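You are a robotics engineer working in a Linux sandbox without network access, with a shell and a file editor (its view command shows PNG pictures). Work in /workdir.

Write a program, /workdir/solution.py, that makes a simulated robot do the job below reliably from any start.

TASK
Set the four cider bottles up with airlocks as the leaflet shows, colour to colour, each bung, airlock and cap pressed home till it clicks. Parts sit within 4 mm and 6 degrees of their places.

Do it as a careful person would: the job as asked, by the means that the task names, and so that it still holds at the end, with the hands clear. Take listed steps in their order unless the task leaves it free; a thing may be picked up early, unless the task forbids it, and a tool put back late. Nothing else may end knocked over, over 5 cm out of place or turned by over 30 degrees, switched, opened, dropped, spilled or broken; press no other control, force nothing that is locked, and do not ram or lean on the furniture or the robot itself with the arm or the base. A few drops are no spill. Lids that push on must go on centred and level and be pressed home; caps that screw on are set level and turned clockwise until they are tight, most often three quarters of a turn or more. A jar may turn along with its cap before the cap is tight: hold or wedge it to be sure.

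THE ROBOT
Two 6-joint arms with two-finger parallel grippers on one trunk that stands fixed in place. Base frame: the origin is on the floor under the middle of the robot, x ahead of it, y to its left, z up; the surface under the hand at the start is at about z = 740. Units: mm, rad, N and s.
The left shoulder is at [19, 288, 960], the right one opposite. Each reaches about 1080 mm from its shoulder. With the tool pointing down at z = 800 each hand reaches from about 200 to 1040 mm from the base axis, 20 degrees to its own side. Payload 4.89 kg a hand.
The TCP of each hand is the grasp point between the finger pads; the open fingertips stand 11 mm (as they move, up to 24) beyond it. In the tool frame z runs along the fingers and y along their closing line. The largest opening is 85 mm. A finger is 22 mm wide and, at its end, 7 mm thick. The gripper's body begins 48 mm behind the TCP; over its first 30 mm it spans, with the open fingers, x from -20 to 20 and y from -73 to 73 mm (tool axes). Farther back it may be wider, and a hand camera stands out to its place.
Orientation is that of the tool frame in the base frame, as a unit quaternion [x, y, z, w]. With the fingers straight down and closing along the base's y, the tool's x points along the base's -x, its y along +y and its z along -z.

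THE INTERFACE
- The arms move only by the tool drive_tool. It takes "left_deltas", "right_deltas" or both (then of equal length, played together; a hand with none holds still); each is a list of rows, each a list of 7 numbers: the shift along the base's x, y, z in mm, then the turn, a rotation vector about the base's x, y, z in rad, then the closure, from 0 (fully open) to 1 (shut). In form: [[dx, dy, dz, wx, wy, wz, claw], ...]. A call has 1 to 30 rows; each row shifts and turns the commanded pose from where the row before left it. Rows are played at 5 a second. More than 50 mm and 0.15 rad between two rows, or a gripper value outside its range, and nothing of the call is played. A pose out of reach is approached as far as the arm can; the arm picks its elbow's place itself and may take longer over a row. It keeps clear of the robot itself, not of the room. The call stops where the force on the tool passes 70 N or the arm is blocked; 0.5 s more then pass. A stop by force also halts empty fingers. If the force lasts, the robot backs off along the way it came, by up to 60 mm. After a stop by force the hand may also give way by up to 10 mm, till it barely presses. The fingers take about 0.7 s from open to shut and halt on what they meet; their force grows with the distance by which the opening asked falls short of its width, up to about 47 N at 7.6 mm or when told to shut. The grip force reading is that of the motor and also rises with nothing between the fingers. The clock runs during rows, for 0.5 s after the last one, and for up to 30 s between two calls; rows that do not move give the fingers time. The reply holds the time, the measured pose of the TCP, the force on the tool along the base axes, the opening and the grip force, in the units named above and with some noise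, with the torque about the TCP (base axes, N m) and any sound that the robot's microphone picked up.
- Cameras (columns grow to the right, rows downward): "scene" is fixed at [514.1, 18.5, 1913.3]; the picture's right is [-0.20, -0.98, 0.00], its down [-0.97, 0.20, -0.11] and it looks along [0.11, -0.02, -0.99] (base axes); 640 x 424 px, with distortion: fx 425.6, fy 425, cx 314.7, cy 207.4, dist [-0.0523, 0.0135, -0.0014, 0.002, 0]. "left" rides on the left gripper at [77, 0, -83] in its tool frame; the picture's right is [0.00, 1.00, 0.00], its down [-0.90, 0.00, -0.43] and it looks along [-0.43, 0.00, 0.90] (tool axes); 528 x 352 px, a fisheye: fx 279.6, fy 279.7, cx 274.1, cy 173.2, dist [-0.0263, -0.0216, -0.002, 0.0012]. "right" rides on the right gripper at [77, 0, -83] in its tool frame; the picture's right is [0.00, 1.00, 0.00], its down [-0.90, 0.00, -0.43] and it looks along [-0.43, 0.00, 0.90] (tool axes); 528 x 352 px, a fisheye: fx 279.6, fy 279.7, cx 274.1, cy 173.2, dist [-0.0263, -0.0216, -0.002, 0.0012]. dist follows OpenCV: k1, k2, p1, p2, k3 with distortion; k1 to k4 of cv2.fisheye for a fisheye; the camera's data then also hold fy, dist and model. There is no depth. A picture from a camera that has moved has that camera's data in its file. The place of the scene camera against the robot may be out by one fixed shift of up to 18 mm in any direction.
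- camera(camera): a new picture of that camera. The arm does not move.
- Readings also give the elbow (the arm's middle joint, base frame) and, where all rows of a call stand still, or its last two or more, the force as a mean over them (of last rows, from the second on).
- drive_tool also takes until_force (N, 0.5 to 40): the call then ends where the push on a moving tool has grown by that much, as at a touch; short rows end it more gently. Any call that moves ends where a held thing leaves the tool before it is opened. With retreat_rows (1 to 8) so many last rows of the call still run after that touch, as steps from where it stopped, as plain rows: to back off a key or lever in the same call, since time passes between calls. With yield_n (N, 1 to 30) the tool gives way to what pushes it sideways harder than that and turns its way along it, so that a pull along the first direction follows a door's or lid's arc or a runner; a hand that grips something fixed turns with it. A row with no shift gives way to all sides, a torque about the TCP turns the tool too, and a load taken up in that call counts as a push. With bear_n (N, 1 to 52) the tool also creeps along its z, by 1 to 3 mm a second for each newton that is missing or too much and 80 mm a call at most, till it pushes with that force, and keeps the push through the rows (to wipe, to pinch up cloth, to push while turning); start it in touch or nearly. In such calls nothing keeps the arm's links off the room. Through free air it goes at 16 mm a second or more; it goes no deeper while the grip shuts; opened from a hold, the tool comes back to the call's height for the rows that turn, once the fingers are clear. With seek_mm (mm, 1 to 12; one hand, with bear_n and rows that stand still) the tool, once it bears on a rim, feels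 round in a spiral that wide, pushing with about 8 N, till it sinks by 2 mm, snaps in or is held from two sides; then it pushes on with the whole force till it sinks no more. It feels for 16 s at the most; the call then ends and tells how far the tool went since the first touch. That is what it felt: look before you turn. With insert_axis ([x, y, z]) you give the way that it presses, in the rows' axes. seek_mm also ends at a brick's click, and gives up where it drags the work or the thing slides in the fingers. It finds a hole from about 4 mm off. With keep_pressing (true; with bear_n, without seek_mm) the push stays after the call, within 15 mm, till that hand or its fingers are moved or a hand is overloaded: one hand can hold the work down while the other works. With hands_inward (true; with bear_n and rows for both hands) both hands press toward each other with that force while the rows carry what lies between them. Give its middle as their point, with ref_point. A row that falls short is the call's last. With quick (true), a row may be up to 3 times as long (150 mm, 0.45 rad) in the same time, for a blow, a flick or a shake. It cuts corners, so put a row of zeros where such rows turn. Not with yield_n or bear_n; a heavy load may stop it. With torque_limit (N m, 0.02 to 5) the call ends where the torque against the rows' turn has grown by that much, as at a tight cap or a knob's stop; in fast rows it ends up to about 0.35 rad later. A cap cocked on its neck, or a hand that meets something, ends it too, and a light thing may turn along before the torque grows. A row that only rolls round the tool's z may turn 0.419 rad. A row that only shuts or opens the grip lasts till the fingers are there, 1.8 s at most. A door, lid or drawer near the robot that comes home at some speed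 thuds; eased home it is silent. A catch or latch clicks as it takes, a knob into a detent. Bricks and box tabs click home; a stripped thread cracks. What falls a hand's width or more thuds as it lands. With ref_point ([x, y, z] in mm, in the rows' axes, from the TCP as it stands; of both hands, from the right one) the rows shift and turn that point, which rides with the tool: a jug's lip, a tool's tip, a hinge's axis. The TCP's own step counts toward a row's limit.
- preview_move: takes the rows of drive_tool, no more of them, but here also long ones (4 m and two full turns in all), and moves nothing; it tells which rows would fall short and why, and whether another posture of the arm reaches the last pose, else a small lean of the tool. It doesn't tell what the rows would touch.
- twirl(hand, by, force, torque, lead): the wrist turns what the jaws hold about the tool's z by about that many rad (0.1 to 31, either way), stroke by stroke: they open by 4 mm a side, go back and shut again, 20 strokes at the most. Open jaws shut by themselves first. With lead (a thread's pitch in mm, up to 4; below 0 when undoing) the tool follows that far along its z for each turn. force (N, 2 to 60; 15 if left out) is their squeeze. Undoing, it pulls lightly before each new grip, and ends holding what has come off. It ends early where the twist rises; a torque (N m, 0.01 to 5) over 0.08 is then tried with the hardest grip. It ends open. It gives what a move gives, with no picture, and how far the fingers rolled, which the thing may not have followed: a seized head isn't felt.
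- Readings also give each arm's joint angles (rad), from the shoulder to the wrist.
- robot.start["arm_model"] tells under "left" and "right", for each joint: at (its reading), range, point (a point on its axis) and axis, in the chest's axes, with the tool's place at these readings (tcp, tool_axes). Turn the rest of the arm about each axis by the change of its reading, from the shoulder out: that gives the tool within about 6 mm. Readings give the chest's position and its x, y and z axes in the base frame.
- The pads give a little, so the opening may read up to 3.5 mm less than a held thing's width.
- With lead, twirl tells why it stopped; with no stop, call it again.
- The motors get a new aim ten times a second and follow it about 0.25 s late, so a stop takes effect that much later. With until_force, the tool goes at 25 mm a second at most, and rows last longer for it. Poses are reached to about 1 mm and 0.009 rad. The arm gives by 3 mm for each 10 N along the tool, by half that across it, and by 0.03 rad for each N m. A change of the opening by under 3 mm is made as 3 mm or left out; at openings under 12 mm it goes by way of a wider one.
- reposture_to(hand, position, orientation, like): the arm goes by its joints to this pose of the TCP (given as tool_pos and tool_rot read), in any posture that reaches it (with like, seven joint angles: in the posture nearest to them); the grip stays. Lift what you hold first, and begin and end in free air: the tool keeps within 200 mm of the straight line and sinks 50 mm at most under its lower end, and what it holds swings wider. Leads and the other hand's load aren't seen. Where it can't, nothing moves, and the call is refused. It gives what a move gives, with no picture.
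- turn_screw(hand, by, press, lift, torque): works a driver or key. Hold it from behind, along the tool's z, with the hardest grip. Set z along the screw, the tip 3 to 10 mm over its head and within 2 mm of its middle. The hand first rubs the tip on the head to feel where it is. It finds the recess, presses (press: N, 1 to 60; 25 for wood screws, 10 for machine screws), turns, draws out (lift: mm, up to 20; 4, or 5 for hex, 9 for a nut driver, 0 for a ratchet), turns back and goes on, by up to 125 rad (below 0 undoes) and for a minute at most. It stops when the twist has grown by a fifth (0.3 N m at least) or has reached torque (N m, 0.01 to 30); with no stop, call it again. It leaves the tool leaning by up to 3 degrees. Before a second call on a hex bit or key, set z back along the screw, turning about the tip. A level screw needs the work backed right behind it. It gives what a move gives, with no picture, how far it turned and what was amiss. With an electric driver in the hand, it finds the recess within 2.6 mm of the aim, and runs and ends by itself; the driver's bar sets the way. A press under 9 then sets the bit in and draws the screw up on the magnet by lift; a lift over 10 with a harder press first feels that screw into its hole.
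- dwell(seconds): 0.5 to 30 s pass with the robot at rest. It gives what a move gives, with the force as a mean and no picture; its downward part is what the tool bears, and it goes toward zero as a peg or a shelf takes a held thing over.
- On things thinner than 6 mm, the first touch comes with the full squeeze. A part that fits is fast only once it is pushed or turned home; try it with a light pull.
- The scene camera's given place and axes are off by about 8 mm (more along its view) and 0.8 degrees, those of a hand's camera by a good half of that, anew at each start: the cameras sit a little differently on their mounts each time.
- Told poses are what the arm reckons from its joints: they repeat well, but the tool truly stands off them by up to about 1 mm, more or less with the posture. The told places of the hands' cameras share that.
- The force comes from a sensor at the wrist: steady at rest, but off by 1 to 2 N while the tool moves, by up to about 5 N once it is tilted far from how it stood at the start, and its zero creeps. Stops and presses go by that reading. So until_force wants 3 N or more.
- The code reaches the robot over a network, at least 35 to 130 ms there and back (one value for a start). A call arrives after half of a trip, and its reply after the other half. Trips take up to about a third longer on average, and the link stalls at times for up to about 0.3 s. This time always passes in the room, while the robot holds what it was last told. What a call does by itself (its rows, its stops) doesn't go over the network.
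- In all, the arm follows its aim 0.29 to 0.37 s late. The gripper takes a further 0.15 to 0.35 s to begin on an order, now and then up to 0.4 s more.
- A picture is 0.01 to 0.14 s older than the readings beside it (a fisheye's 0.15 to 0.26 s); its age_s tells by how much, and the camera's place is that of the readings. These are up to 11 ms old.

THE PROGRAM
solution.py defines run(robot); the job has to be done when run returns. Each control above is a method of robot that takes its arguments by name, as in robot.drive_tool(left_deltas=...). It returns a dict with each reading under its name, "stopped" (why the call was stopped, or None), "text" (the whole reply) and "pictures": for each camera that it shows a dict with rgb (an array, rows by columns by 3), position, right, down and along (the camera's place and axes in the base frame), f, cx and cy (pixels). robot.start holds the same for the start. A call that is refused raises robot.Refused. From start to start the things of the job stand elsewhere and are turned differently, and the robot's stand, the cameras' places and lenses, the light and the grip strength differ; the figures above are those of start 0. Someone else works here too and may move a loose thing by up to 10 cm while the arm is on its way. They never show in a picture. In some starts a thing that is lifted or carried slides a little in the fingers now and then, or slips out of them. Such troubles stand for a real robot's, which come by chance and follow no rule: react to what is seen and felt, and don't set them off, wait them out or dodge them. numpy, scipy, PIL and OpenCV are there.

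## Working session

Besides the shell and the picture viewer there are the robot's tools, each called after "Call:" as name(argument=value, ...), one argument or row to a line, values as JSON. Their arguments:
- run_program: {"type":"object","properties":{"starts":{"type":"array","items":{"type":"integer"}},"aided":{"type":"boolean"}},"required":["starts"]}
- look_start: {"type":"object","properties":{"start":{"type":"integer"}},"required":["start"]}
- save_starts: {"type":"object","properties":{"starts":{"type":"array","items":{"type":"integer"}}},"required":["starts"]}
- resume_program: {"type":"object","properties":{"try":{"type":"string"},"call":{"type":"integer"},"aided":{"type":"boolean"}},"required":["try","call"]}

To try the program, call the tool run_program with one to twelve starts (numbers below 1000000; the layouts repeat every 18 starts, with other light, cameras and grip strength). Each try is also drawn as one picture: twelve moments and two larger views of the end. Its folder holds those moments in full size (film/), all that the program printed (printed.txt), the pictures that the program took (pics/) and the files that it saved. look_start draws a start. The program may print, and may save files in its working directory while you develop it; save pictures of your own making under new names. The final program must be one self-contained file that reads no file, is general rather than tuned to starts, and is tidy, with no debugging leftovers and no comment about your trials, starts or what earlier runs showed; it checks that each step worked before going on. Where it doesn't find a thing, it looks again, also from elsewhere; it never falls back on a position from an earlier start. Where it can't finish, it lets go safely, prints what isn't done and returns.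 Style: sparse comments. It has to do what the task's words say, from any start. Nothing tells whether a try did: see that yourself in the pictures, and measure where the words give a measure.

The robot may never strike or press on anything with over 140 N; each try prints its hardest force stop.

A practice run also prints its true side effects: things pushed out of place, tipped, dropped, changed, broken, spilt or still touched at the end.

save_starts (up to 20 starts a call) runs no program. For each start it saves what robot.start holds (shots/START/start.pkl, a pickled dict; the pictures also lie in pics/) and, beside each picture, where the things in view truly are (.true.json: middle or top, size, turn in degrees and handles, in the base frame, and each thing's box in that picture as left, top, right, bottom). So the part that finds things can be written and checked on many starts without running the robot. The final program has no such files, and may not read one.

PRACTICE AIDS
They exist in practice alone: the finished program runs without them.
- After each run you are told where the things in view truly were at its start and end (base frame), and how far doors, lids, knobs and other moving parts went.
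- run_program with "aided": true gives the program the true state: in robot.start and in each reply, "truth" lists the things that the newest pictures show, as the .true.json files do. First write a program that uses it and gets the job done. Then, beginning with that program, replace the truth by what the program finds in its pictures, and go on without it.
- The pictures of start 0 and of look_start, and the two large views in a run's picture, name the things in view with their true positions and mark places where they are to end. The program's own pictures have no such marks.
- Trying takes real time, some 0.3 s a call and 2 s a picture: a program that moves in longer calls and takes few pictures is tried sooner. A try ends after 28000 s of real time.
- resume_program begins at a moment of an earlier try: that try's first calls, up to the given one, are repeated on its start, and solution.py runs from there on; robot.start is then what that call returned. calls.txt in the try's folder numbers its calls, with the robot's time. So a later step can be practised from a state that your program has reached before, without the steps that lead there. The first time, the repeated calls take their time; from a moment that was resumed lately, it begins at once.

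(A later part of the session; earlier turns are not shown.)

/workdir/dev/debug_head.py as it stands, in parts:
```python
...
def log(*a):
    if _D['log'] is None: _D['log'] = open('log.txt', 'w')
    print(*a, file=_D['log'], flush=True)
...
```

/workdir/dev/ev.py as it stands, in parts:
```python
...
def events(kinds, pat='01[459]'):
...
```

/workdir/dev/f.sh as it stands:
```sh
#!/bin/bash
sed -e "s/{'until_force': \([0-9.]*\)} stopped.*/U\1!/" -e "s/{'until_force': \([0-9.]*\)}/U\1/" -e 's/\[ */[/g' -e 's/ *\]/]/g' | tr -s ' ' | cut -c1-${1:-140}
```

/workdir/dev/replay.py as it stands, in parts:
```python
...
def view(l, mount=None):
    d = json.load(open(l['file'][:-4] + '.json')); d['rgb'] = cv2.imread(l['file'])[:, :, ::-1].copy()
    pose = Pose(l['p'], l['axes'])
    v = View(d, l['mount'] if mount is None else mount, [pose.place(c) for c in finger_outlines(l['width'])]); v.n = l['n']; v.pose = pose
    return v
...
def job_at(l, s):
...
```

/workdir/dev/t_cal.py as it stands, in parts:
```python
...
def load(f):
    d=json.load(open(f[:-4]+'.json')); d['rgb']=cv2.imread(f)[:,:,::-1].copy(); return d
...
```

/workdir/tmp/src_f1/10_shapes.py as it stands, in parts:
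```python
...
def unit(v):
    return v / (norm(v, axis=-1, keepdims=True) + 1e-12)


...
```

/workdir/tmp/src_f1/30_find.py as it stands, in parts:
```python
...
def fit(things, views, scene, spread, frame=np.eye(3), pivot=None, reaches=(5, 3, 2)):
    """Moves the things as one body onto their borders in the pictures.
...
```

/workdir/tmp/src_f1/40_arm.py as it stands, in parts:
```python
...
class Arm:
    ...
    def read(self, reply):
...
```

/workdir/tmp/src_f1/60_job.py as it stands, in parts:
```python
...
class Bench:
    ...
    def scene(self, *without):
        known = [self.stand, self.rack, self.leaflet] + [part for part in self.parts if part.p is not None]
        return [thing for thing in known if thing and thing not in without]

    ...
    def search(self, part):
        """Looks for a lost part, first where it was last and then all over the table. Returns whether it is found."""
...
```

```bash
cd /workdir && grep -v "^   \." runs/019_start214957/log.txt | sed -n '20,90p' | dev/f.sh 170
```

```text
found white float [627.6 111.1 758.] [-0. 0. 1.] 0.93 True
found white float [643.82 -399.94 758.] [0. -0. 1.] 0.88 True
PLAN red bottle [828. 393. 805.] left h59 w33 [45. 190. 290.] [903. -170. 817.] home 6.7
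sight red bottle [828.52 392.93 805.] moved [0.14 0.01 -0.] [-0. -0. 1.] share 0.97/112 overlap 0.88/2023
sight red bottle [828.29 393.1 805.] moved [-0.22 0.16 -0.] [-0. -0. 1.] share 0.99/150 overlap 0.94/3484
hold red bottle moved(tool) [0.35 0.08 0.42] axis [0. 0. 1.] [-0.01 0.01 1.] share 0.99 first 0.99 w 33.3
hold red bottle moved(tool) [0.17 0.13 -0.04] axis [0. 0. 1.] [-0. 0. 1.] share 0.95 first 0.95 w 33.3
TOUCH red bottle True rel [0.36 -0.5 -0.63]
SEATED red bottle rel [0.36 -0.5 -0.63] False
sight red bottle [902.6 -169.8 817.] moved [-0.55 0.62 -0.] [-0. 0. 1.] share 0.85/88 overlap 0.70/943
label red bottle 119.7 2.54 -> 119.6 0.91
PLAN red bottle [903. -170. 817.] right h56 w33 [15. 310. 310.] [903. -170. 817.] home 0.6
sight red bottle [902.67 -169.22 817.] moved [0.07 0.58 -0.] [-0. -0. 1.] share 0.81/90 overlap 0.84/1301
sight red bottle [902.48 -169.33 817.] moved [-0.19 -0.11 -0.] [-0. -0. 1.] share 0.88/120 overlap 0.83/2600
hold red bottle moved(tool) [0.2 0.92 0.02] axis [0. 0. 1.] [0. 0. 1.] share 0.96 first 0.96 w 33.3
hold red bottle moved(tool) [0.04 -0.31 -0.06] axis [0. 0. 1.] [0. 0.01 1.] share 0.92 first 0.92 w 33.3
TOUCH red bottle True rel [0.46 0.21 -0.12]
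SEATED red bottle rel [0.46 0.21 -0.12] False
sight red bottle [903.33 -169.63 817.] moved [0.19 0.79 0.] [-0. -0. 1.] share 0.67/18 overlap 0.22/197
label red bottle 19.5 0.91 -> 180.0 0.00
sight red bottle [903.34 -170.01 817.] moved [0.19 0.41 0.] [-0. -0. 1.] share 0.50/18 overlap 0.11/198
label red bottle 19.5 0.91 -> 180.0 0.00
sight green bottle [1094.62 233.8 805.] moved [-0.81 -0.5 0.] [-0. 0. 1.] share 0.98/88 overlap 0.96/1877
label green bottle -69.8 0.05 -> -69.6 0.05
PLAN green bottle [1095. 234. 805.] left h59 w33 [-45. 260. 260.] [876. -91. 817.] home 5.7
sight green bottle [1094.8 234.48 805.] moved [0.17 0.68 -0.] [-0. 0. 1.] share 0.79/42 overlap 0.36/240
sight green bottle [1094.8 234.47 805.] moved [-0. -0.01 -0.] [-0. 0. 1.] share 0.00/0 overlap 0.00/0
hold green bottle moved(tool) [0. 0. 0.] axis [0. -0. 1.] [0. -0. 1.] share 0.00 first 0.00 w 33.3
hold green bottle moved(tool) [0. 0. 0.] axis [-0. 0. 1.] [-0. 0. 1.] share 0.00 first 0.00 w 33.3
TOUCH green bottle True rel [0.22 -0.67 0.35]
SEATED green bottle rel [0.22 -0.67 0.35] False
sight green bottle [875.08 -90.62 817.] moved [-0.47 0.47 -0.] [-0. -0. 1.] share 0.78/88 overlap 0.68/1067
label green bottle -160.8 0.05 -> -151.6 0.79
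PLAN green bottle [875. -91. 817.] right h56 w33 [15. 90. 90.] [876. -91. 817.] home 2.1
sight green bottle [875.31 -90.75 817.] moved [0.23 -0.13 -0.] [-0. 0. 1.] share 0.88/73 overlap 0.78/1257
sight green bottle [875.49 -90.88 817.] moved [0.18 -0.14 -0.] [-0. 0. 1.] share 0.88/98 overlap 0.79/2501
hold green bottle moved(tool) [-0.88 -0.08 0.11] axis [-0. -0. 1.] [-0. -0.01 1.] share 0.98 first 0.98 w 34.0
hold green bottle moved(tool) [-0.04 -0.02 0.03] axis [0. -0. 1.] [0. -0. 1.] share 0.98 first 0.98 w 34.0
TOUCH green bottle True rel [-0.11 0.19 0.44]
SEATED green bottle rel [-0.11 0.19 0.44] False
sight green bottle [875.55 -91.08 817.] moved [0. 0. 0.] [0. 0. 1.] share 0.00/21 overlap 0.00/160
TROUBLE the green bottle is no longer there
on seat? green bottle [0.79 0.79 0.53] [array([0.74, -0.12, 0.93]), array([0.67, -0.12, 1.1]), array([0.28, 0.41, 3.96])]
sight green bottle [876.35 -90.55 817.93] moved [0.06 0.65 0.] [-0.01 -0.01 1.] share 0.00/32 overlap 0.03/241
TROUBLE the green bottle is no longer there
on seat? green bottle [0.8 0.79 0.58] [array([0.56, -0.34, 1.09]), array([0.48, -0.29, 1.26]), array([0.18, -0.04, 3.32])]
sight green bottle [876.11 -91.42 818.09] moved [0. 0. 0.] [-0.02 0. 1.] share 0.00/29 overlap 0.00/200
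TROUBLE the green bottle is no longer there
on seat? green bottle [0.79 0.78 0.61] [array([0.61, -0.29, 0.82]), array([0.54, -0.3 , 1.]), array([0.2 , 0.29, 3.08])]
sight green bottle [876.16 -91.37 817.82] moved [0. 0. 0.] [-0.01 -0.01 1.] share 0.00/32 overlap 0.00/242
TROUBLE the green bottle is no longer there
on seat? green bottle [0.79 0.79 0.66] [array([0.43, -0.29, 1.31]), array([0.37, -0.29, 1.45]), array([0.06, 0.03, 2.88])]
sight green bottle [875.98 -91.37 818.31] moved [0. 0. 0.] [-0.02 -0. 1.] share 0.00/32 overlap 0.00/262
TROUBLE the green bottle is no longer there
on seat? green bottle [0.8 0.8 0.7] [array([0.62, -0.52, 1.23]), array([0.56, -0.55, 1.39]), array([0.3 , -0.19, 2.9])]
sight green bottle [876.17 -91.6 818.23] moved [0. 0. 0.] [-0.02 -0.01 1.] share 0.00/34 overlap 0.00/163
TROUBLE the green bottle is no longer there
on seat? green bottle [0.8 0.79 0.66] [array([0.37, -0.5 , 1.34]), array([0.3 , -0.49, 1.51]), array([0.01, -0.12, 3.03])]
sight green bottle [876.41 -90.35 818.34] moved [0.48 1.24 0.] [-0.02 -0.01 1.] share 0.00/32 overlap 0.00/244
TROUBLE the green bottle is no longer there
on seat? green bottle [0.83 0.82 0.65] [array([0.51, -0.26, 0.96]), array([0.43, -0.32, 1.16]), array([0.37, -0.18, 2.7])]
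sight green bottle [876.06 -91.34 817.96] moved [0. 0. 0.] [-0.02 -0.01 1.] share 0.00/33 overlap 0.00/164
TROUBLE the green bottle is no longer there
on seat? green bottle [0.81 0.8 0.47] [array([0.55, -0.34, 1.22]), array([0.49, -0.31, 1.38]), array([0.23, -0.13, 4.77])]
sight green bottle [876.1 -91.43 818.22] moved [0. 0. 0.] [-0.02 0. 1.] share 0.00/33 overlap 0.00/201
TROUBLE the green bottle is no longer there
PLAN yellow bottle [945. 260. 805.] left h56 w33 [15. 250. 250.] [848. -12. 817.] home 1.3
sight yellow bottle [944.7 259.8 805.] moved [-0.13 0.12 -0.] [-0. -0. 1.] share 0.99/70 overlap 0.90/1069
sight yellow bottle [944.56 259.56 805.] moved [-0.14 -0.24 -0.] [-0. -0. 1.] share 0.98/99 overlap 0.96/2394
hold yellow bottle moved(tool) [0.15 0.33 0.04] axis [0.01 -0.01 1.] [0. -0. 1.] share 0.95 first 0.95 w 33.3
hold yellow bottle moved(tool) [0.26 0.42 0.05] axis [-0. 0. 1.] [-0. 0. 1.] share 0.92 first 0.92 w 33.3
```

```bash
cd /workdir && grep -n -B3 "TROUBLE" runs/019_start214957/log.txt | dev/f.sh 130 | head -24; grep -n -B4 "180.0 0.00" runs/019_start214957/log.txt | dev/f.sh 130 | head -24; grep -v "^   \." runs/019_start214957/log.txt | sed -n '90,135p' | dev/f.sh 150
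```

```text
281- .222 t384 r n1 [919.5 -112.8 944.6] e [0.2 -0.1 -0.4] 0.002 F [0.1 0.5 -0.4] T [-0.06 0.02 0.01] w 85.3 
282- .223 look right
283-sight green bottle [875.55 -91.08 817.] moved [0. 0. 0.] [0. 0. 1.] share 0.00/21 overlap 0.00/160
284:TROUBLE the green bottle is no longer there
--
297- .235 t407 r n3 [920.2 -113.2 946.3] e [0.2 -0.4 0.2] 0.003 F [0.3 0.9 0.4] T [-0.13 0.08 -0.01] w 85.3 
298- .236 look right
299-sight green bottle [876.35 -90.55 817.93] moved [0.06 0.65 0.] [-0.01 -0.01 1.] share 0.00/32 overlap 0.03/241
300:TROUBLE the green bottle is no longer there
--
313- .248 t429 r n3 [919.5 -112.6 946.1] e [-0.3 0.5 -0.1] 0.002 F [0.1 0.6 0.] T [-0.09 0.04 -0.01] w 85.3 
314- .249 look right
315-sight green bottle [876.11 -91.42 818.09] moved [0. 0. 0.] [-0.02 0. 1.] share 0.00/29 overlap 0.00/200
316:TROUBLE the green bottle is no longer there
--
329- .261 t451 r n3 [920. -113. 946.3] e [0.2 0. 0.3] 0.003 F [0.2 0.9 -0.3] T [-0.1 0.05 -0.01] w 85.3 
330- .262 look right
331-sight green bottle [876.16 -91.37 817.82] moved [0. 0. 0.] [-0.01 -0.01 1.] share 0.00/32 overlap 0.00/242
332:TROUBLE the green bottle is no longer there
--
345- .274 t473 r n3 [919.7 -112.5 946.6] e [0.1 0.5 0.1] 0.001 F [0. 0.8 -0.4] T [-0.1 0.01 -0.03] w 85.3 
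346- .275 look right
347-sight green bottle [875.98 -91.37 818.31] moved [0. 0. 0.] [-0.02 -0. 1.] share 0.00/32 overlap 0.00/262
348:TROUBLE the green bottle is no longer there
184- .147 t240 r n3 [946.2 -191.3 944.7] e [-0.4 0.1 -0.5] 0.002 F [0. 0.6 0.4] T [-0.1 0.01 -0.01] w 58.8 
185- .148 t242 r n1 [946.9 -191.7 945.1] e [0.4 -0.3 0.] 0.002 F [0.1 0.4 -0.3] T [-0.06 0.02 -0.01] w 84.7 
186- .149 look right
187-sight red bottle [903.33 -169.63 817.] moved [0.19 0.79 0.] [-0. -0. 1.] share 0.67/18 overlap 0.22/197
188:label red bottle 19.5 0.91 -> 180.0 0.00
--
190- .151 t244 r n2 [946.9 -191.7 945.1] e [0.3 -0.3 -0.1] 0.002 F [0.2 0.6 -0.4] T [-0.09 0.02 -0.01] w 84.7 
191- .152 t246 r n2 [946.9 -191.7 945.1] e [0.3 -0.3 -0.1] 0.002 F [0.3 0.8 -0.7] T [-0.1 0.03 -0.01] w 84.7 
192- .153 look right
193-sight red bottle [903.34 -170.01 817.] moved [0.19 0.41 0.] [-0. -0. 1.] share 0.50/18 overlap 0.11/198
194:label red bottle 19.5 0.91 -> 180.0 0.00
--
578- .456 t776 r n3 [918.7 -112. 944.8] e [-0.4 0.3 -0.4] 0.002 F [0.3 0.7 -0.3] T [-0.09 0.06 -0.02] w 59.2 
579- .457 t777 r n1 [918.7 -112. 944.9] e [-0.3 0.2 -0.2] 0.002 F [0.2 0.7 -0.2] T [-0.1 0.05 -0.02] w 85.3 
580- .458 look right
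581-sight green bottle [875.55 -91.08 817.] moved [0. 0. 0.] [0. 0. 1.] share 0.00/19 overlap 0.00/160
582:label green bottle 19.4 0.75 -> 180.0 0.00
--
584- .460 t780 r n2 [918.7 -112. 944.9] e [-0.4 0.3 -0.3] 0.002 F [0.1 0.4 -0.4] T [-0.06 0.03 -0.02] w 85.3 
585- .461 t781 r n2 [919.4 -112.9 945.7] e [0.3 -0.6 0.5] 0.002 F [0.2 0.9 -0.3] T [-0.11 0.06 0.] w 85.3 
586- .462 look right
587-sight green bottle [876.16 -89.78 817.] moved [0.61 1.3 0.] [-0. -0. 1.] share 0.00/18 overlap 0.00/196
588:label green bottle 19.4 0.75 -> 180.0 0.00
hold yellow bottle moved(tool) [0.26 0.42 0.05] axis [-0. 0. 1.] [-0. 0. 1.] share 0.92 first 0.92 w 33.3
TOUCH yellow bottle True rel [-0.4 -0.08 -0.2]
SEATED yellow bottle rel [-0.4 -0.08 -0.2] False
sight yellow bottle [847.75 -11.96 817.] moved [-0.2 -0.21 0.] [-0. -0. 1.] share 0.67/27 overlap 0.07/171
label yellow bottle 19.5 2.58 -> 22.9 0.05
PLAN blue bottle [818. 281. 805.] left h54 w33 [0. 270. 270.] [820. 68. 817.] home 0.3
sight blue bottle [817.77 280.77 805.] moved [-0.26 -0.27 -0.] [-0. -0. 1.] share 0.95/59 overlap 0.87/508
sight blue bottle [817.58 280.82 805.] moved [-0.19 0.05 -0.] [-0. -0. 1.] share 0.98/85 overlap 0.93/1274
hold blue bottle moved(tool) [0.35 -0.03 0.02] axis [0. -0. 1.] [-0. 0.01 1.] share 0.90 first 0.90 w 34.0
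hold blue bottle moved(tool) [0.29 0.48 -0.01] axis [-0. 0.01 1.] [-0. 0.01 1.] share 0.88 first 0.88 w 34.0
TOUCH blue bottle True rel [0.19 -0.24 0.09]
SEATED blue bottle rel [0.19 -0.24 0.09] False
sight blue bottle [821.25 66.94 817.] moved [0.9 -0.65 0.] [-0. -0. 1.] share 0.38/24 overlap 0.03/180
label blue bottle 19.2 1.65 -> 19.0 0.05
on seat? green bottle [0.84 0.85 0.38] [array([0.25, -0.48, 0.4]), array([0.12, -0.45, 0.66]), array([-0.7 , -0.71, 7.46])]
sight green bottle [876.01 -91.45 817.66] moved [0.34 0.08 -0.] [-0.02 0.01 1.] share 0.81/31 overlap 0.00/0
label green bottle 19.0 0.00 -> 26.7 0.05
PLAN green bottle [876. -91. 818.] right h54 w33 [0. 260. 260.] [876. -91. 817.] home 2.0
sight green bottle [876.11 -91.63 817.66] moved [0.1 -0.18 -0.] [-0.01 0.01 1.] share 0.92/66 overlap 0.53/566
sight green bottle [876.25 -91.56 817.66] moved [0.14 0.06 0.] [-0.01 0.02 1.] share 0.85/102 overlap 0.77/1212
hold green bottle moved(tool) [-0.57 0.14 -0.05] axis [0. 0. 1.] [-0. 0.01 1.] share 0.93 first 0.93 w 34.0
hold green bottle moved(tool) [-0.03 -0.06 -0.01] axis [0. -0. 1.] [0. -0. 1.] share 0.81 first 0.81 w 34.0
TOUCH green bottle True rel [0.16 0.21 1.01]
SEATED green bottle rel [0.16 0.21 1.01] False
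sight green bottle [876.82 -91.01 817.] moved [1.27 0.07 -0.] [-0. -0. 1.] share 0.83/88 overlap 0.64/1053
label green bottle -160.9 0.05 -> -170.0 0.75
PLAN green bottle [877. -91. 817.] right h56 w33 [15. 280. 280.] [876. -91. 817.] home 2.2
sight green bottle [875.77 -91.37 817.] moved [-1.05 -0.36 -0.] [-0. -0. 1.] share 0.79/85 overlap 0.43/1284
sight green bottle [875.47 -91.23 817.] moved [-0.3 0.15 -0.] [-0. -0. 1.] share 0.81/97 overlap 0.61/2110
hold green bottle moved(tool) [-0.13 0.92 0.05] axis [-0. 0. 1.] [-0.01 0.01 1.] share 0.96 first 0.96 w 33.7
hold green bottle moved(tool) [0.62 -0.67 0.] axis [-0. 0. 1.] [-0. 0.01 1.] share 0.88 first 0.88 w 33.7
TOUCH green bottle True rel [0.07 -0.28 0.1]
SEATED green bottle rel [0.07 -0.28 0.1] False
sight green bottle [875.55 -91.08 817.] moved [0. 0. 0.] [0. 0. 1.] share 0.00/19 overlap 0.00/160
label green bottle 19.4 0.75 -> 180.0 0.00
sight green bottle [876.16 -89.78 817.] moved [0.61 1.3 0.] [-0. -0. 1.] share 0.00/18 overlap 0.00/196
label green bottle 19.4 0.75 -> 180.0 0.00
PLAN red bung [729. 416. 753.] left h18 w35 [45. 10. 330.] [903. -170. 881.] home 2.8
sight red bung [728.29 416.12 753.] moved [-0.46 -0.07 -0.] [0. 0. 1.] share 0.75/102 overlap 0.94/2333
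sight red bung [728.34 416.13 753.] moved [0.05 0.01 -0.] [0. 0. 1.] share 0.85/107 overlap 0.97/3045
seat red bottle [902.46 -170.01 817.] moved [-0.69 0.41 -0.] share 0.90/77
hold red bung moved(tool) [-0.32 0.12 -0.33] axis [-0. 0. 1.] [0.02 -0.01 1.] share 0.74 first 0.74 w 34.0
seat red bottle [902.48 -170.14 817.] moved [0.02 -0.13 -0.] share 0.91/91
TOUCH red bung True rel [-0.01 -0.34 1.45]
SEATED red bung rel [1.41 -1.4 0.86] False
sight red bung [904.91 -169.91 881.] moved [2.43 0.23 0.] [-0. 0. 1.] share 0.68/76 overlap 0.96/2494
```

```bash
cd /workdir/dev && grep -n "look" ../runs/019_start214957/log.txt | sed -n '20,80p' | awk '{print $2}' | tr '\n' ' '; grep -B1 "^sight \(yellow\|blue\) bottle.*817" ../runs/019_start214957/log.txt | cut -c1-60; python replay.py 019_start214957 1.3 -223 223 149 -458
```

```text
.85 .94 .97 .105 .107 .117 .126 .129 .137 .139 .149 .153 .160 .167 .170 .179 .181 .191 .200 .203 .211 .213 .223 .228 .232 .236 .241 .245 .249 .254 .258 .262 .267 .271 .275 .280 .284 .288 .293 .297 .301 .306 .310 .314 .319 .323 .327 .337 .340 .346 .348 .358 .364 .367 .373 .375 .385 .389 .393 .397 .406    .358 look left
sight yellow bottle [847.75 -11.96 817.  ] moved [-0.2  -0.2
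--
   .364 look left
sight blue bottle [817.77 280.77 805.  ] moved [-0.26 -0.27 
--
   .367 look left
sight blue bottle [817.58 280.82 805.  ] moved [-0.19  0.05 
--
   .385 look left
sight blue bottle [821.25  66.94 817.  ] moved [ 0.9  -0.65 
```

View /workdir/tmp/a.png

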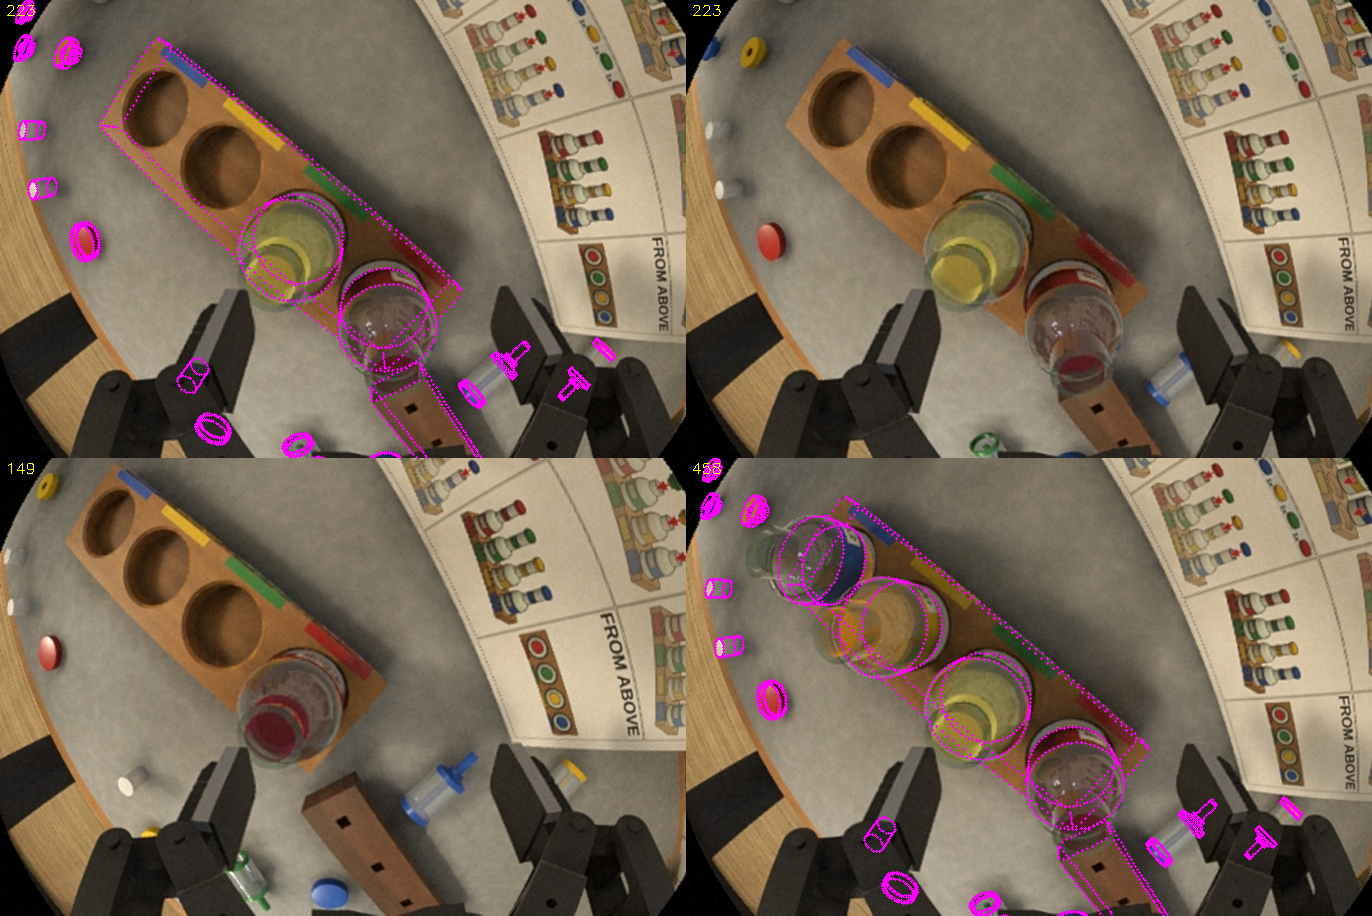

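```bash
cd /workdir/dev && cat ev.py t_c.py; sed -n '141,229p' ../runs/019_start15648/log.txt | grep -v "^   \." | ./f.sh 130
```

```text
from replay import *
import re
sol.log=lambda *a:None
def events(kinds, pat='01[459]'):
    for d in sorted(glob.glob(f'/workdir/runs/{pat}_start*')):
        run=os.path.basename(d); s=int(run.split('start')[1]); L=looks(run)
        for l in open(d+'/log.txt'):
            w=l.split()
            if ' look ' in l: prev,n=locals().get('n'),int(w[0][1:])
            if l.startswith('PLAN'): ns=[]
            if l.startswith('seat '): place=np.array(re.search(r'\[(.*?)\]',l).group(1).split(),float); ns.append(n)
            if l.startswith('TOUCH'): rel=np.array(re.search(r'rel \[(.*?)\]',l).group(1).split(),float)
            if l.startswith('SEATED') and w[2] in kinds:
                yield s,w[1],w[2],[L[k] for k in ns[:2]],(place+rel)[:2]
from ev import *
from collections import defaultdict
res=defaultdict(list); meta=defaultdict(list)
for s,c,k,ls,truth in events(sys.argv[1:]):
    j=job_at(ls[0],s); j2=job_at(ls[1],s); vs=[view(l) for l in ls]; st=[p for p in j.stacks[c] if p.kind!='float']
    scenes=[j.scene(*st), j2.scene(*[p for p in j2.stacks[c] if p.kind!='float'])]
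    d=unit((st[0].p-vs[1].eye)[:2]); pitch=round(np.degrees(np.arcsin(-ls[1]['axes'][2,0])))
    def rec(name,p): e=p[:2]-truth; res[k,name].append((e@d,e@[-d[1],d[0]]))
    meta[k].append((s,c[0],pitch)); rec('prior',st[0].p)
    for name,sp,top in (('z0',(2,2,0.01),0),('z2',(2,2,2),0),('z2top',(2,2,2),-1),('z2nobot',(2,2,2),min(1,len(st)-1))):
        t=[replace(p) for p in st]
        for v,sc in zip(vs,scenes):
            for a,b in zip(t,st): a.p=np.append(t[-1].p[:2],b.p[2])
            fit(t[top:],[v],sc+t,sp+(1e-4,)*3,reaches=(6,3,2))
            if v is vs[0]: p1=t[-1].p.copy()
        rec(name,t[-1].p)
        if top==0: rec(name+'first',p1); rec(name+'mean',(p1+t[-1].p)/2)
for (k,name),r in res.items():
    r=np.array(r); n=norm(r,axis=1); w=np.argsort(-n)[:3]
    print(k,name.ljust(8),'mean',r.mean(0),'sd',r.std(0),'p90 %.1f'%np.percentile(n,90),[(*meta[k][i],round(float(n[i]),1)) for i in w])
pickle.dump((dict(res),dict(meta)),open(f'/workdir/tmp/res_{sys.argv[1]}.pkl','wb'))
SEATED red bottle rel [0.38 0.01 0.02] False
sight red bottle [804.41 226.58 817.] moved [-0.26 1.12 -0.] [-0. 0. 1.] share 0.78/88 overlap 0.57/945
label red bottle 179.7 0.00 -> -154.7 0.28
PLAN red bottle [804. 227. 817.] left h54 w33 [0. 160. 160.] [805. 225. 817.] home 0.0
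sight red bottle [804.72 226.88 817.] moved [0.31 0.3 -0.] [-0. 0. 1.] share 0.68/40 overlap 0.41/361
sight red bottle [804.66 226.25 817.] moved [-0.05 -0.63 -0.] [-0. 0. 1.] share 0.67/82 overlap 0.63/761
hold red bottle moved(tool) [-0.28 -0.14 0.02] axis [-0.01 0. 1.] [-0.02 0.01 1.] share 0.82 first 0.82 w 33.1
hold red bottle moved(tool) [-0.13 0.65 -0.02] axis [-0. 0. 1.] [-0. -0. 1.] share 0.86 first 0.86 w 33.1
TOUCH red bottle True rel [0.47 -0.25 0.6]
SEATED red bottle rel [0.47 -0.25 0.6] False
sight red bottle [803.63 225.62 817.] moved [-1.04 0.16 -0.] [-0. -0. 1.] share 0.83/88 overlap 0.68/986
label red bottle 179.8 0.28 -> 175.3 0.87
PLAN red bottle [804. 226. 817.] left h54 w33 [0. 180. 180.] [805. 225. 817.] home 0.0
sight red bottle [803.61 224.96 817.] moved [-0.02 -0.66 -0.] [-0. 0. 1.] share 0.64/47 overlap 0.37/222
sight red bottle [803.76 225.46 817.] moved [0.15 0.5 0.] [0. 0. 1.] share 0.63/100 overlap 0.63/649
hold red bottle moved(tool) [-0.44 0.11 -0.05] axis [-0. -0. 1.] [-0.01 -0. 1.] share 0.87 first 0.87 w 33.8
hold red bottle moved(tool) [0.15 -0.24 -0.04] axis [-0. 0. 1.] [-0.01 0. 1.] share 0.82 first 0.82 w 33.8
TOUCH red bottle True rel [0.44 -0.1 0.6]
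SEATED red bottle rel [0.44 -0.1 0.6] False
sight red bottle [803.71 225.42 817.] moved [-0.96 -0.04 -0.] [-0. -0. 1.] share 0.92/88 overlap 0.70/993
label red bottle 179.8 0.87 -> -179.9 0.90
PLAN green bottle [663. 648. 805.] left h54 w33 [0. 170. 170.] [805. 141. 817.] home 0.1
```

```bash
cd /workdir/dev && cat > t_c2.py <<'E'
from ev import *
from collections import defaultdict
res=defaultdict(list); meta=defaultdict(list)
for s,c,k,ls,truth in events(sys.argv[1:]):
    j=job_at(ls[0],s); j2=job_at(ls[1],s); vs=[view(l) for l in ls]; st=[p for p in j.stacks[c] if p.kind!='float']
    scenes=[j.scene(*st), j2.scene(*[p for p in j2.stacks[c] if p.kind!='float'])]
    d=unit((st[0].p-vs[1].eye)[:2]); pitch=round(np.degrees(np.arcsin(-ls[1]['axes'][2,0])))
    def rec(name,p): e=p[:2]-truth; res[k,name].append((e@d,e@[-d[1],d[0]]))
    meta[k].append((s,c[0],pitch)); rec('prior',st[0].p)
    for xy,z in ((2,.01),(2,.1),(2,.15),(2,.25),(2,.5),(2,2),(.2,.01),(.2,.15),(.2,.3),(.2,1),(.12,.3)):
        t=[replace(p) for p in st]
        for v,sc in zip(vs,scenes):
            for a,b in zip(t,st): a.p=np.append(t[-1].p[:2],b.p[2])
            fit(t,[v],sc+t,(xy,xy,z)+(1e-4,)*3,reaches=(6,3,2))
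        rec(f'{xy},{z}',t[-1].p)
for (k,name),r in res.items():
    r=np.array(r); n=norm(r,axis=1); w=np.argsort(-n)[:3]; P=np.array([m[2] for m in meta[k]])
    print(k,name.ljust(9),'rms %.2f'%np.sqrt((n**2).mean()),'p90 %.1f'%np.percentile(n,90),'steep %.2f'%np.sqrt((n[P<25]**2).mean()) if (P<25).any() else '','flat %.2f'%np.sqrt((n[P>=25]**2).mean()) if (P>=25).any() else '',[(*meta[k][i],round(float(n[i]),1)) for i in w])
E
for k in airlock cap bung; do python t_c2.py $k > ../tmp/c2_$k.txt 2>&1 & done; wait; cat ../tmp/c2_*.txt
```

```text
airlock prior     rms 1.04 p90 1.8 steep 0.70 flat 1.06 [(329885, 'g', 59, 3.1), (50, 'r', 59, 2.5), (329885, 'r', 60, 2.5)]
airlock 2,0.01    rms 0.73 p90 0.9 steep 0.49 flat 0.75 [(15648, 'b', 62, 2.3), (329885, 'r', 60, 2.0), (15648, 'g', 59, 2.0)]
airlock 2,0.1     rms 0.69 p90 0.8 steep 0.49 flat 0.70 [(15648, 'b', 62, 2.3), (15648, 'g', 59, 1.9), (329885, 'r', 60, 1.8)]
airlock 2,0.15    rms 0.64 p90 0.8 steep 0.49 flat 0.65 [(15648, 'b', 62, 2.1), (15648, 'g', 59, 1.8), (15648, 'y', 60, 1.6)]
airlock 2,0.25    rms 0.53 p90 0.8 steep 0.49 flat 0.53 [(15648, 'g', 59, 1.4), (15648, 'b', 62, 1.3), (15648, 'y', 60, 1.2)]
airlock 2,0.5     rms 0.49 p90 0.7 steep 0.49 flat 0.49 [(329885, 'y', 60, 1.4), (53, 'y', 60, 1.1), (47, 'y', 59, 1.0)]
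airlock 2,2       rms 0.60 p90 1.0 steep 0.49 flat 0.61 [(329885, 'y', 60, 1.7), (188457, 'g', 45, 1.6), (47, 'y', 59, 1.4)]
airlock 0.2,0.01  rms 0.69 p90 1.0 steep 0.46 flat 0.70 [(329885, 'g', 59, 2.8), (329885, 'r', 60, 2.2), (50, 'r', 59, 1.6)]
airlock 0.2,0.15  rms 0.64 p90 0.9 steep 0.46 flat 0.65 [(329885, 'g', 59, 2.4), (329885, 'r', 60, 1.8), (50, 'r', 59, 1.6)]
airlock 0.2,0.3   rms 0.67 p90 1.0 steep 0.46 flat 0.68 [(329885, 'g', 59, 2.5), (329885, 'r', 60, 1.9), (50, 'r', 59, 1.7)]
airlock 0.2,1     rms 0.77 p90 1.3 steep 0.48 flat 0.78 [(329885, 'g', 59, 2.8), (329885, 'r', 60, 2.2), (50, 'r', 59, 1.8)]
airlock 0.12,0.3  rms 0.83 p90 1.4 steep 0.51 flat 0.85 [(329885, 'g', 59, 2.9), (329885, 'r', 60, 2.3), (50, 'r', 59, 2.1)]
bung prior     rms 0.68 p90 1.0 steep 0.68 flat 0.56 [(459578, 'b', 0, 1.5), (45, 'b', 0, 1.3), (329885, 'b', 0, 1.2)]
bung 2,0.01    rms 0.50 p90 0.8 steep 0.51 flat 0.24 [(459578, 'b', 0, 1.1), (459578, 'y', 0, 1.0), (46, 'r', 15, 0.9)]
bung 2,0.1     rms 0.50 p90 0.8 steep 0.51 flat 0.24 [(459578, 'b', 0, 1.1), (459578, 'y', 0, 1.0), (46, 'r', 15, 0.9)]
bung 2,0.15    rms 0.51 p90 0.8 steep 0.51 flat 0.24 [(459578, 'b', 0, 1.1), (459578, 'y', 0, 1.0), (46, 'r', 15, 0.9)]
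bung 2,0.25    rms 0.50 p90 0.8 steep 0.51 flat 0.22 [(459578, 'b', 0, 1.1), (459578, 'y', 0, 1.0), (46, 'r', 15, 0.9)]
bung 2,0.5     rms 0.51 p90 0.8 steep 0.51 flat 0.26 [(459578, 'b', 0, 1.1), (459578, 'y', 0, 1.0), (46, 'r', 15, 0.9)]
bung 2,2       rms 0.57 p90 0.9 steep 0.54 flat 1.10 [(214957, 'g', 30, 1.4), (459578, 'y', 0, 1.1), (459578, 'b', 0, 1.1)]
bung 0.2,0.01  rms 0.58 p90 0.8 steep 0.58 flat 0.27 [(459578, 'b', 0, 1.3), (45, 'b', 0, 1.2), (459578, 'y', 0, 1.0)]
bung 0.2,0.15  rms 0.58 p90 0.8 steep 0.58 flat 0.27 [(459578, 'b', 0, 1.4), (45, 'b', 0, 1.2), (459578, 'y', 0, 1.0)]
bung 0.2,0.3   rms 0.58 p90 0.8 steep 0.58 flat 0.30 [(459578, 'b', 0, 1.3), (45, 'b', 0, 1.2), (459578, 'y', 0, 1.0)]
bung 0.2,1     rms 0.59 p90 0.8 steep 0.60 flat 0.45 [(459578, 'b', 0, 1.3), (45, 'b', 0, 1.2), (459578, 'y', 0, 1.1)]
bung 0.12,0.3  rms 0.63 p90 0.9 steep 0.64 flat 0.42 [(459578, 'b', 0, 1.5), (45, 'b', 0, 1.3), (329885, 'b', 0, 1.1)]
cap prior     rms 0.70 p90 1.0 steep 0.72 flat 0.50 [(329885, 'g', 0, 2.1), (459578, 'b', 16, 1.8), (188457, 'y', 0, 1.3)]
cap 2,0.01    rms 0.39 p90 0.6 steep 0.40 flat 0.27 [(50, 'g', 0, 0.7), (36, 'b', 1, 0.7), (39, 'g', 0, 0.7)]
cap 2,0.1     rms 0.39 p90 0.6 steep 0.40 flat 0.26 [(50, 'g', 0, 0.7), (39, 'g', 0, 0.7), (36, 'b', 1, 0.7)]
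cap 2,0.15    rms 0.39 p90 0.6 steep 0.40 flat 0.24 [(50, 'g', 0, 0.7), (36, 'b', 1, 0.7), (39, 'g', 0, 0.7)]
cap 2,0.25    rms 0.39 p90 0.6 steep 0.40 flat 0.23 [(50, 'g', 0, 0.7), (39, 'g', 0, 0.7), (36, 'b', 1, 0.7)]
cap 2,0.5     rms 0.40 p90 0.6 steep 0.42 flat 0.23 [(898984, 'g', 14, 0.7), (50, 'g', 0, 0.7), (46, 'b', 16, 0.7)]
cap 2,2       rms 0.69 p90 1.0 steep 0.71 flat 0.24 [(459578, 'r', 1, 1.3), (39, 'b', 2, 1.3), (44, 'b', 1, 1.2)]
cap 0.2,0.01  rms 0.45 p90 0.7 steep 0.47 flat 0.27 [(329885, 'g', 0, 1.1), (52, 'r', -14, 0.8), (898984, 'g', 14, 0.8)]
cap 0.2,0.15  rms 0.46 p90 0.7 steep 0.47 flat 0.24 [(329885, 'g', 0, 1.1), (52, 'r', -14, 0.8), (898984, 'g', 14, 0.8)]
cap 0.2,0.3   rms 0.47 p90 0.7 steep 0.48 flat 0.23 [(329885, 'g', 0, 1.1), (898984, 'g', 14, 0.9), (52, 'r', -14, 0.8)]
cap 0.2,1     rms 0.55 p90 0.8 steep 0.56 flat 0.26 [(329885, 'g', 0, 1.4), (459578, 'b', 16, 1.3), (898984, 'g', 14, 0.9)]
cap 0.12,0.3  rms 0.56 p90 0.8 steep 0.58 flat 0.27 [(329885, 'g', 0, 1.7), (459578, 'b', 16, 1.2), (188457, 'y', 0, 1.0)]
```

```bash
cd /workdir && sed -n '/PLAN red bung/,/PLAN green bung/p' runs/019_start188457/log.txt | dev/f.sh 150 | head -90
```

```text
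PLAN red bung [616. 178. 753.] left h14 w35 [0. 350. 350.] [756. 175. 881.] home 0.0
 .242 t384 l n8 [615.6 177.7 853.1] e [-0.3 0.1 -0.1] 0.002 F [0.1 -0.6 -0.4] T [0.09 0.03 -0.01] w 85.2 
 .243 t385 l n2 [615.6 177.6 853.] e [-0.3 -0. -0.2] 0.002 F [-0.1 -0.4 -0.2] T [0.06 0.01 -0.01] w 85.2 
 .244 t386 l n2 [615.6 177.6 853.] e [-0.3 -0. -0.2] 0.002 F [0. -0.2 -0.2] T [0.05 0.01 -0.01] w 85.2 
 .245 t387 l n1 [615.6 177.6 853.] e [-0.3 -0. -0.2] 0.001 F [0.2 -0.7 -0.4] T [0.1 0.05 -0.01] w 60.3 
 .246 t388 l n2 [615.6 177.5 833.1] e [-0.3 -0.1 -0.1] 0.003 F [0.3 -0.2 0.7] T [0.01 0.06 0.02] w 60.3 
 .247 look left
sight red bung [616.47 177.71 753.] moved [0.53 0.1 0.] [-0. 0. 1.] share 0.80/86 overlap 0.93/2290
 .248 t389 l n2 [617. 177.6 826.] e [0.5 -0.1 -0.2] 0.002 F [0.6 -0.1 0.] T [0.03 0.11 0.02] w 60.3 
 .249 t393 l n13 [616.4 177.6 778.] e [-0.1 -0.1 -0.2] 0.002 F [-0.3 0.2 0.5] T [-0.02 -0.02 0.] w 60.3 U6 
 .250 look left
sight red bung [616.16 177.69 753.] moved [-0.31 -0.02 0.] [-0. 0. 1.] share 0.82/125 overlap 0.92/4060
 .251 t395 l n1 [616.4 177.2 778.6] e [-0.1 -0.5 0.4] 0.001 F [0.1 -0.5 2.8] T [0.02 -0.01 0.01] w 23.7 
 .252 t397 l n5 [616.4 177.7 807.8] e [-0.1 0. -0.4] 0.001 F [0.5 0.4 -0.6] T [-0.05 0.08 -0.01] w 23.7 
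 .253 t399 l n6 [721.4 181.1 981.5] e [-0.4 0.5 0.3] 0.000 F [0. 0.4 -0.6] T [-0.07 0. 0.] w 23.7 
 .254 t400 l n2 [722.5 181.1 981.4] e [0.7 0.5 0.2] 0.002 F [-0.4 0.5 -0.2] T [-0.07 -0.04 0.02] w 23.7 
 .255 t401 l n3 [756.1 175. 980.8] e [-0.3 -0.2 -0.4] 0.003 F [-0.4 -0.2 -0.2] T [0.02 -0.04 0.01] w 23.7 
 .256 look left
seat red bottle [755.73 174.77 817.] moved [-0.67 -0.39 -0.] share 0.70/27
 .257 t403 l n6 [756.2 175. 926.4] e [0.2 0.3 -0.2] 0.000 F [0. 1. -0.1] T [-0.13 0. 0.01] w 32.4 
 .258 look left
hold red bung moved(tool) [-4.71 0.44 -1.83] axis [-0. 0. 1.] [-0.49 0.09 0.87] share 0.72 first 0.33 w 32.4
seat red bottle [756.05 175.58 817.] moved [0.31 0.81 -0.] share 0.68/66
 .259 t406 l n9 [764. 173.9 920.1] e [0.6 0.1 0.1] 0.005 F [0.2 -0.2 0.] T [0.03 0.01 0.] w 33.9 
 .260 t408 l n13 [764. 173.8 910.3] e [0.5 -0. 13.4] 0.004 F [-0.6 0.2 1.6] T [-0.05 -0.15 0.03] w 33.9 U4!
TOUCH red bung True rel [0.64 0.08 6.33]
 .261 t410 l n8 [764.1 173.8 910.3] e [0.1 0. 13.3] 0.000 F [-0.5 0.1 1.3] T [-0.04 -0.17 0.02] w 33.9 U7!
TOUCH red bung True rel [0.74 0.08 6.33]
 .262 t411 l n3 [763.4 173.8 910.5] e [0. 0. 5.4] 0.000 F [1.8 -0.5 11.1] T [0.06 0.02 0.] w 33.9 
 .263 t412 l n3 [763.6 173.7 910.2] e [0.6 0. 10.2] 0.002 F [3.2 -0.2 22.1] T [0.03 0.17 0.02] w 33.9 
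 .264 t414 l n3 [764.1 173.5 908.1] e [1. -0.1 11.7] 0.003 F [4.2 0. 26.2] T [0.05 0.27 0.03] w 33.9 
SEATED red bung rel [0.7 -0.17 4.15] False
 .265 t415 l n2 [763.6 173.3 908.4] e [-0.5 -0.2 0.3] 0.003 F [1.1 -0.2 1.] T [0.03 0.01 0.] w 33.9 
 .266 t416 l n1 [763.5 173.3 908.3] e [-0.5 -0.2 0.1] 0.002 F [0.2 -0.3 0.3] T [0.05 0.03 -0.02] w 60.9 thud
 .267 t418 l n6 [781.5 170.1 942.7] e [-8.5 1.6 -13.7] 0.004 F [0.5 -0.2 0.5] T [0.03 0.03 -0.01] w 60.9 
TROUBLE the left arm fell short
 .268 t419 l n5 [781.3 170.2 944.5] e [-21.3 4.1 -37.7] 0.000 F [-0.1 -0.3 0.6] T [0.05 -0.05 -0.04] w 60.9 
 .269 t422 l n10 [699.9 202. 989.2] e [0.3 0. 0.2] 0.005 F [0.4 0.3 -0.6] T [-0.06 0.05 -0.04] w 60.9 
 .270 t423 l n2 [699.9 202. 988.7] e [0.3 0. -0.3] 0.003 F [0.6 0.3 -0.7] T [-0.07 0.07 -0.05] w 60.9 
 .271 t424 l n3 [734.8 201.8 988.6] e [0.2 0.2 -0.4] 0.003 F [0.7 0.2 -0.1] T [-0.07 0.1 -0.05] w 60.9 
 .272 t426 l n1 [734.8 201.8 988.7] e [0.1 0.2 -0.3] 0.003 F [0.6 0. -0.1] T [-0.04 0.09 -0.03] w 85.2 
 .273 look left
 .274 t429 l n11 [734.4 149.7 989.6] e [-0.2 0.1 0.6] 0.007 F [0.2 0.5 -0.7] T [0.01 -0.01 0.01] w 85.2 
 .275 t430 l n2 [734.4 149.8 989.7] e [-0.2 0.2 0.7] 0.007 F [0.4 0.2 -0.8] T [0.02 0.01 0.02] w 85.2 
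 .276 t431 l n2 [734.4 149.8 989.7] e [-0.2 0.2 0.7] 0.007 F [0.4 0.1 -0.8] T [0.04 0.01 0.03] w 85.2 
 .277 look left
on seat? red bung [0. 0. 0.] [array([0., 0., 0.]), array([0., 0., 7.]), array([0., 0., 14.])]
search red bung [756.74 175.41 740.]
 .278 t435 l n14 [713.7 294.2 940.1] e [-0. 0.3 0.1] 0.004 F [0.8 0. 0.6] T [0.03 0.13 -0.04] w 85.2 
 .279 t436 l n2 [713.8 294. 940.1] e [0.1 0.1 0.1] 0.002 F [0.9 0.1 0.6] T [0.03 0.14 -0.04] w 85.2 
 .280 t437 l n2 [713.8 294.1 940.1] e [0.1 0.2 0.1] 0.002 F [0.8 0. 0.7] T [0.04 0.15 -0.04] w 85.2 
 .281 look left
 .282 t441 l n16 [713.4 57. 939.8] e [-0.3 0.1 -0.2] 0.006 F [0.2 0. -1.6] T [0.12 0. 0.02] w 85.2 
 .283 t442 l n2 [713.4 56.9 939.8] e [-0.3 -0. -0.2] 0.006 F [0.5 -0.3 -1.5] T [0.16 0.03 0.05] w 85.2 
 .284 t443 l n2 [713.5 56.8 939.9] e [-0.2 -0.1 -0.1] 0.006 F [0.3 -0.1 -1.] T [0.09 0.02 0.04] w 85.2 
 .285 look left
 .286 t448 l n16 [685.5 298.6 861.3] e [-0.5 -0.1 0.3] 0.006 F [0.8 -0.5 -0.2] T [0.04 0.11 -0.02] w 85.2 
 .287 t450 l n2 [685.5 298.6 861.3] e [-0.5 -0.1 0.3] 0.008 F [1. -0.5 -0.4] T [0.03 0.14 -0.04] w 85.2 
 .288 t451 l n2 [686.7 298.9 861.1] e [0.7 0.2 0.1] 0.004 F [1. -0.3 -0.1] T [0.01 0.13 -0.05] w 85.2 
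 .289 look left
 .290 t456 l n19 [664. 262.1 862.4] e [0.7 0.3 0.] 0.005 F [0. 0.4 -0.4] T [-0.03 0.02 -0.02] w 85.2 
 .291 t457 l n2 [664.1 262.2 862.5] e [0.8 0.4 0.1] 0.006 F [0. 0.5 -0.5] T [-0.05 0.02 -0.01] w 85.2 
 .292 t458 l n2 [663.2 262. 862.2] e [-0.1 0.2 -0.2] 0.004 F [0.3 0.5 0.1] T [-0.06 0.05 0.] w 85.2 
 .293 look left
found red bung [690.79 263.97 753.] [-0. 0. 1.] 0.87 True
PLAN red bung [691. 264. 753.] left h16 w35 [15. 310. 350.] [756. 176. 881.] home 0.5
 .294 t465 l n18 [681.4 275.3 854.] e [0.1 0.1 0.2] 0.005 F [0.2 -0.2 0.] T [0.03 0.05 -0.01] w 85.2 
 .295 t466 l n2 [681.3 275.2 854.] e [-0. -0. 0.2] 0.005 F [0.5 -0.3 -0.1] T [0.03 0.09 -0.02] w 85.2 
 .296 t467 l n2 [681.3 275.2 854.] e [-0. -0. 0.2] 0.005 F [0.3 -0.1 0.1] T [0. 0.06 -0.02] w 85.2 
 .297 t468 l n1 [681.5 275.3 853.1] e [0.2 0.1 -0.7] 0.008 F [0.4 -0.1 0.] T [-0.01 0.08 -0.02] w 60.3 
 .298 t470 l n3 [679.5 277.1 833.] e [-0.2 -0.1 -0.4] 0.008 F [0.4 0.3 0.9] T [-0.02 0.08 -0.02] w 60.3 
 .299 look left
sight red bung [691.25 263.86 753.] moved [0.47 -0.11 0.] [-0. 0. 1.] share 0.84/98 overlap 0.93/2252
 .300 t471 l n2 [681.1 275.1 826.7] e [-0.2 -0.6 0.] 0.008 F [0.2 0.4 0.] T [-0.06 0.04 -0.02] w 60.3 
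 .301 t474 l n13 [689.1 266.1 779.9] e [-0.2 -0.1 -0.4] 0.007 F [-0.4 -0.1 -0.4] T [0. -0.03 0.02] w 60.3 U6 
 .302 look left
sight red bung [691.2 263.84 753.] moved [-0.05 -0.02 0.] [-0. 0. 1.] share 0.81/128 overlap 0.94/4039
 .303 t476 l n1 [689.3 265.9 780.7] e [0. -0.3 0.5] 0.007 F [0.6 -0.1 2.1] T [0.03 0.08 -0.02] w 24.9 
 .304 t478 l n5 [689.2 266.1 810.] e [-0.1 -0.1 -0.2] 0.006 F [0.7 0.2 -1.1] T [-0.07 0.08 -0.06] w 24.9 
 .305 t480 l n6 [707.4 183.3 982.1] e [0.4 -0.1 0.3] 0.004 F [1.1 0.3 -1.4] T [-0.03 0.13 -0.04] w 24.9 
 .306 t481 l n2 [707.4 183.4 982.] e [0.4 -0. 0.2] 0.004 F [0.9 0.5 -1.5] T [-0.06 0.09 -0.04] w 24.9 
 .307 t482 l n3 [741.1 178.2 981.5] e [-0.5 0.1 -0.3] 0.006 F [-0.4 0.3 -0.7] T [-0.07 -0.04 -0.02] w 24.9 
 .308 look left
seat red bottle [755.55 175.25 817.] moved [-0.49 -0.33 0.] share 0.77/70
 .309 t484 l n6 [752.7 176. 928.9] e [-0.1 0.3 0.2] 0.005 F [-0.1 0.6 0.3] T [-0.08 0.03 -0.01] w 34.5 
 .310 look left
hold red bung moved(tool) [-0.78 0.36 -0.13] axis [-0. 0. 1.] [0.01 0. 1.] share 0.72 first 0.72 w 34.5
seat red bottle [755.94 175.31 817.] moved [0.39 0.06 0.] share 0.71/90
 .311 t486 l n2 [751.9 175.8 924.7] e [-0.1 0.2 0.4] 0.004 F [0.6 0.3 -0.1] T [-0.04 0.09 0.] w 35.7 
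 .312 t488 l n13 [752. 175.7 909.4] e [-0. 0. 8.4] 0.003 F [0.5 0.2 0.2] T [-0.05 0.04 0.01] w 35.7 U4!
```

```bash
cd /workdir && sed -n '262,270p' runs/019_start188457/calls.txt | cut -c1-400; python -c "
import pickle,numpy as np
s=pickle.load(open('shots/0/start.pkl','rb'))
print(np.array(s['arm_model']['left']['range']), s['arm_model']['left']['at'])"; grep -h -B2 "fell short" runs/01[2-9]*/log.txt | dev/f.sh 110 | head -40
```

```text
262 411.2 s drive_tool
263 412.5 s drive_tool
264 413.8 s drive_tool
265 414.9 s drive_tool
266 416.4 s drive_tool
267 418.0 s drive_tool
268 418.9 s drive_tool
269 422.0 s drive_tool
270 423.1 s drive_tool
[[-2.96706  2.96706]
 [-1.65806  1.95477]
 [ 0.       0.     ]
 [ 0.03491  2.86234]
 [-1.15192  4.76475]
 [-2.96706  2.96706]
 [-3.05433  3.05433]] [0.29915, 0.14399, 0.0, 1.56399, 1.70798, 1.57027, 0.29967]
 .614 t999 r n6 [776.3 104.7 961.] e [0.1 -0.3 -0.2] 0.002 F [3.1 -0.5 0.1] T [-0.02 0.26 -0.13] w 59.2 
 .615 t1001 r n6 [746.3 83.4 961.2] e [58.8 43.5 0.] 0.005 F [2.3 -1.2 0.3] T [0.06 0.25 -0.02] w 59.2 
TROUBLE the right arm fell short
--
 .266 t416 l n1 [763.5 173.3 908.3] e [-0.5 -0.2 0.1] 0.002 F [0.2 -0.3 0.3] T [0.05 0.03 -0.02] w 60.9 thud
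 .267 t418 l n6 [781.5 170.1 942.7] e [-8.5 1.6 -13.7] 0.004 F [0.5 -0.2 0.5] T [0.03 0.03 -0.01] w 60.9 
TROUBLE the left arm fell short
```

```bash
cd /workdir && python - <<'E'
import re,glob,numpy as np
for d in sorted(glob.glob('runs/01[24579]_start*')):
    try: L=open(d+'/log.txt').read().split('\n')
    except OSError: continue
    tot=np.zeros(3)
    for i,l in enumerate(L):
        if l.startswith('PLAN'): tot=np.zeros(3); plan=l
        if l.startswith('hold'):
            v=[np.array(x.split(),float) for x in re.findall(r'\[(.*?)\]',l)]
            sh=float(re.search(r'share ([0-9.]+)',l).group(1))
            if sh>0.45: tot+=np.cross(v[1],v[2])
        if l.startswith('SEATED') and np.linalg.norm(tot)>0.09: print(d[5:],l[:40],'%.0f deg'%np.degrees(np.linalg.norm(tot)), re.findall(r'\[(.*?)\]',plan)[1], l.split()[-1])
E
```

```text
012_start20 SEATED blue cap rel [ 0.64  0.44 -0.02]  8 deg  15. 320. 340. True
012_start30 SEATED green cap rel [-0.49 -0.48  0.08] 11 deg  15. 350.  40. True
019_start15648 SEATED blue airlock rel [ 3.35  1.62 -0. 7 deg 60. 10. 20. False
019_start188457 SEATED red bung rel [ 0.7  -0.17  4.15]  29 deg   0. 350. 350. False
```

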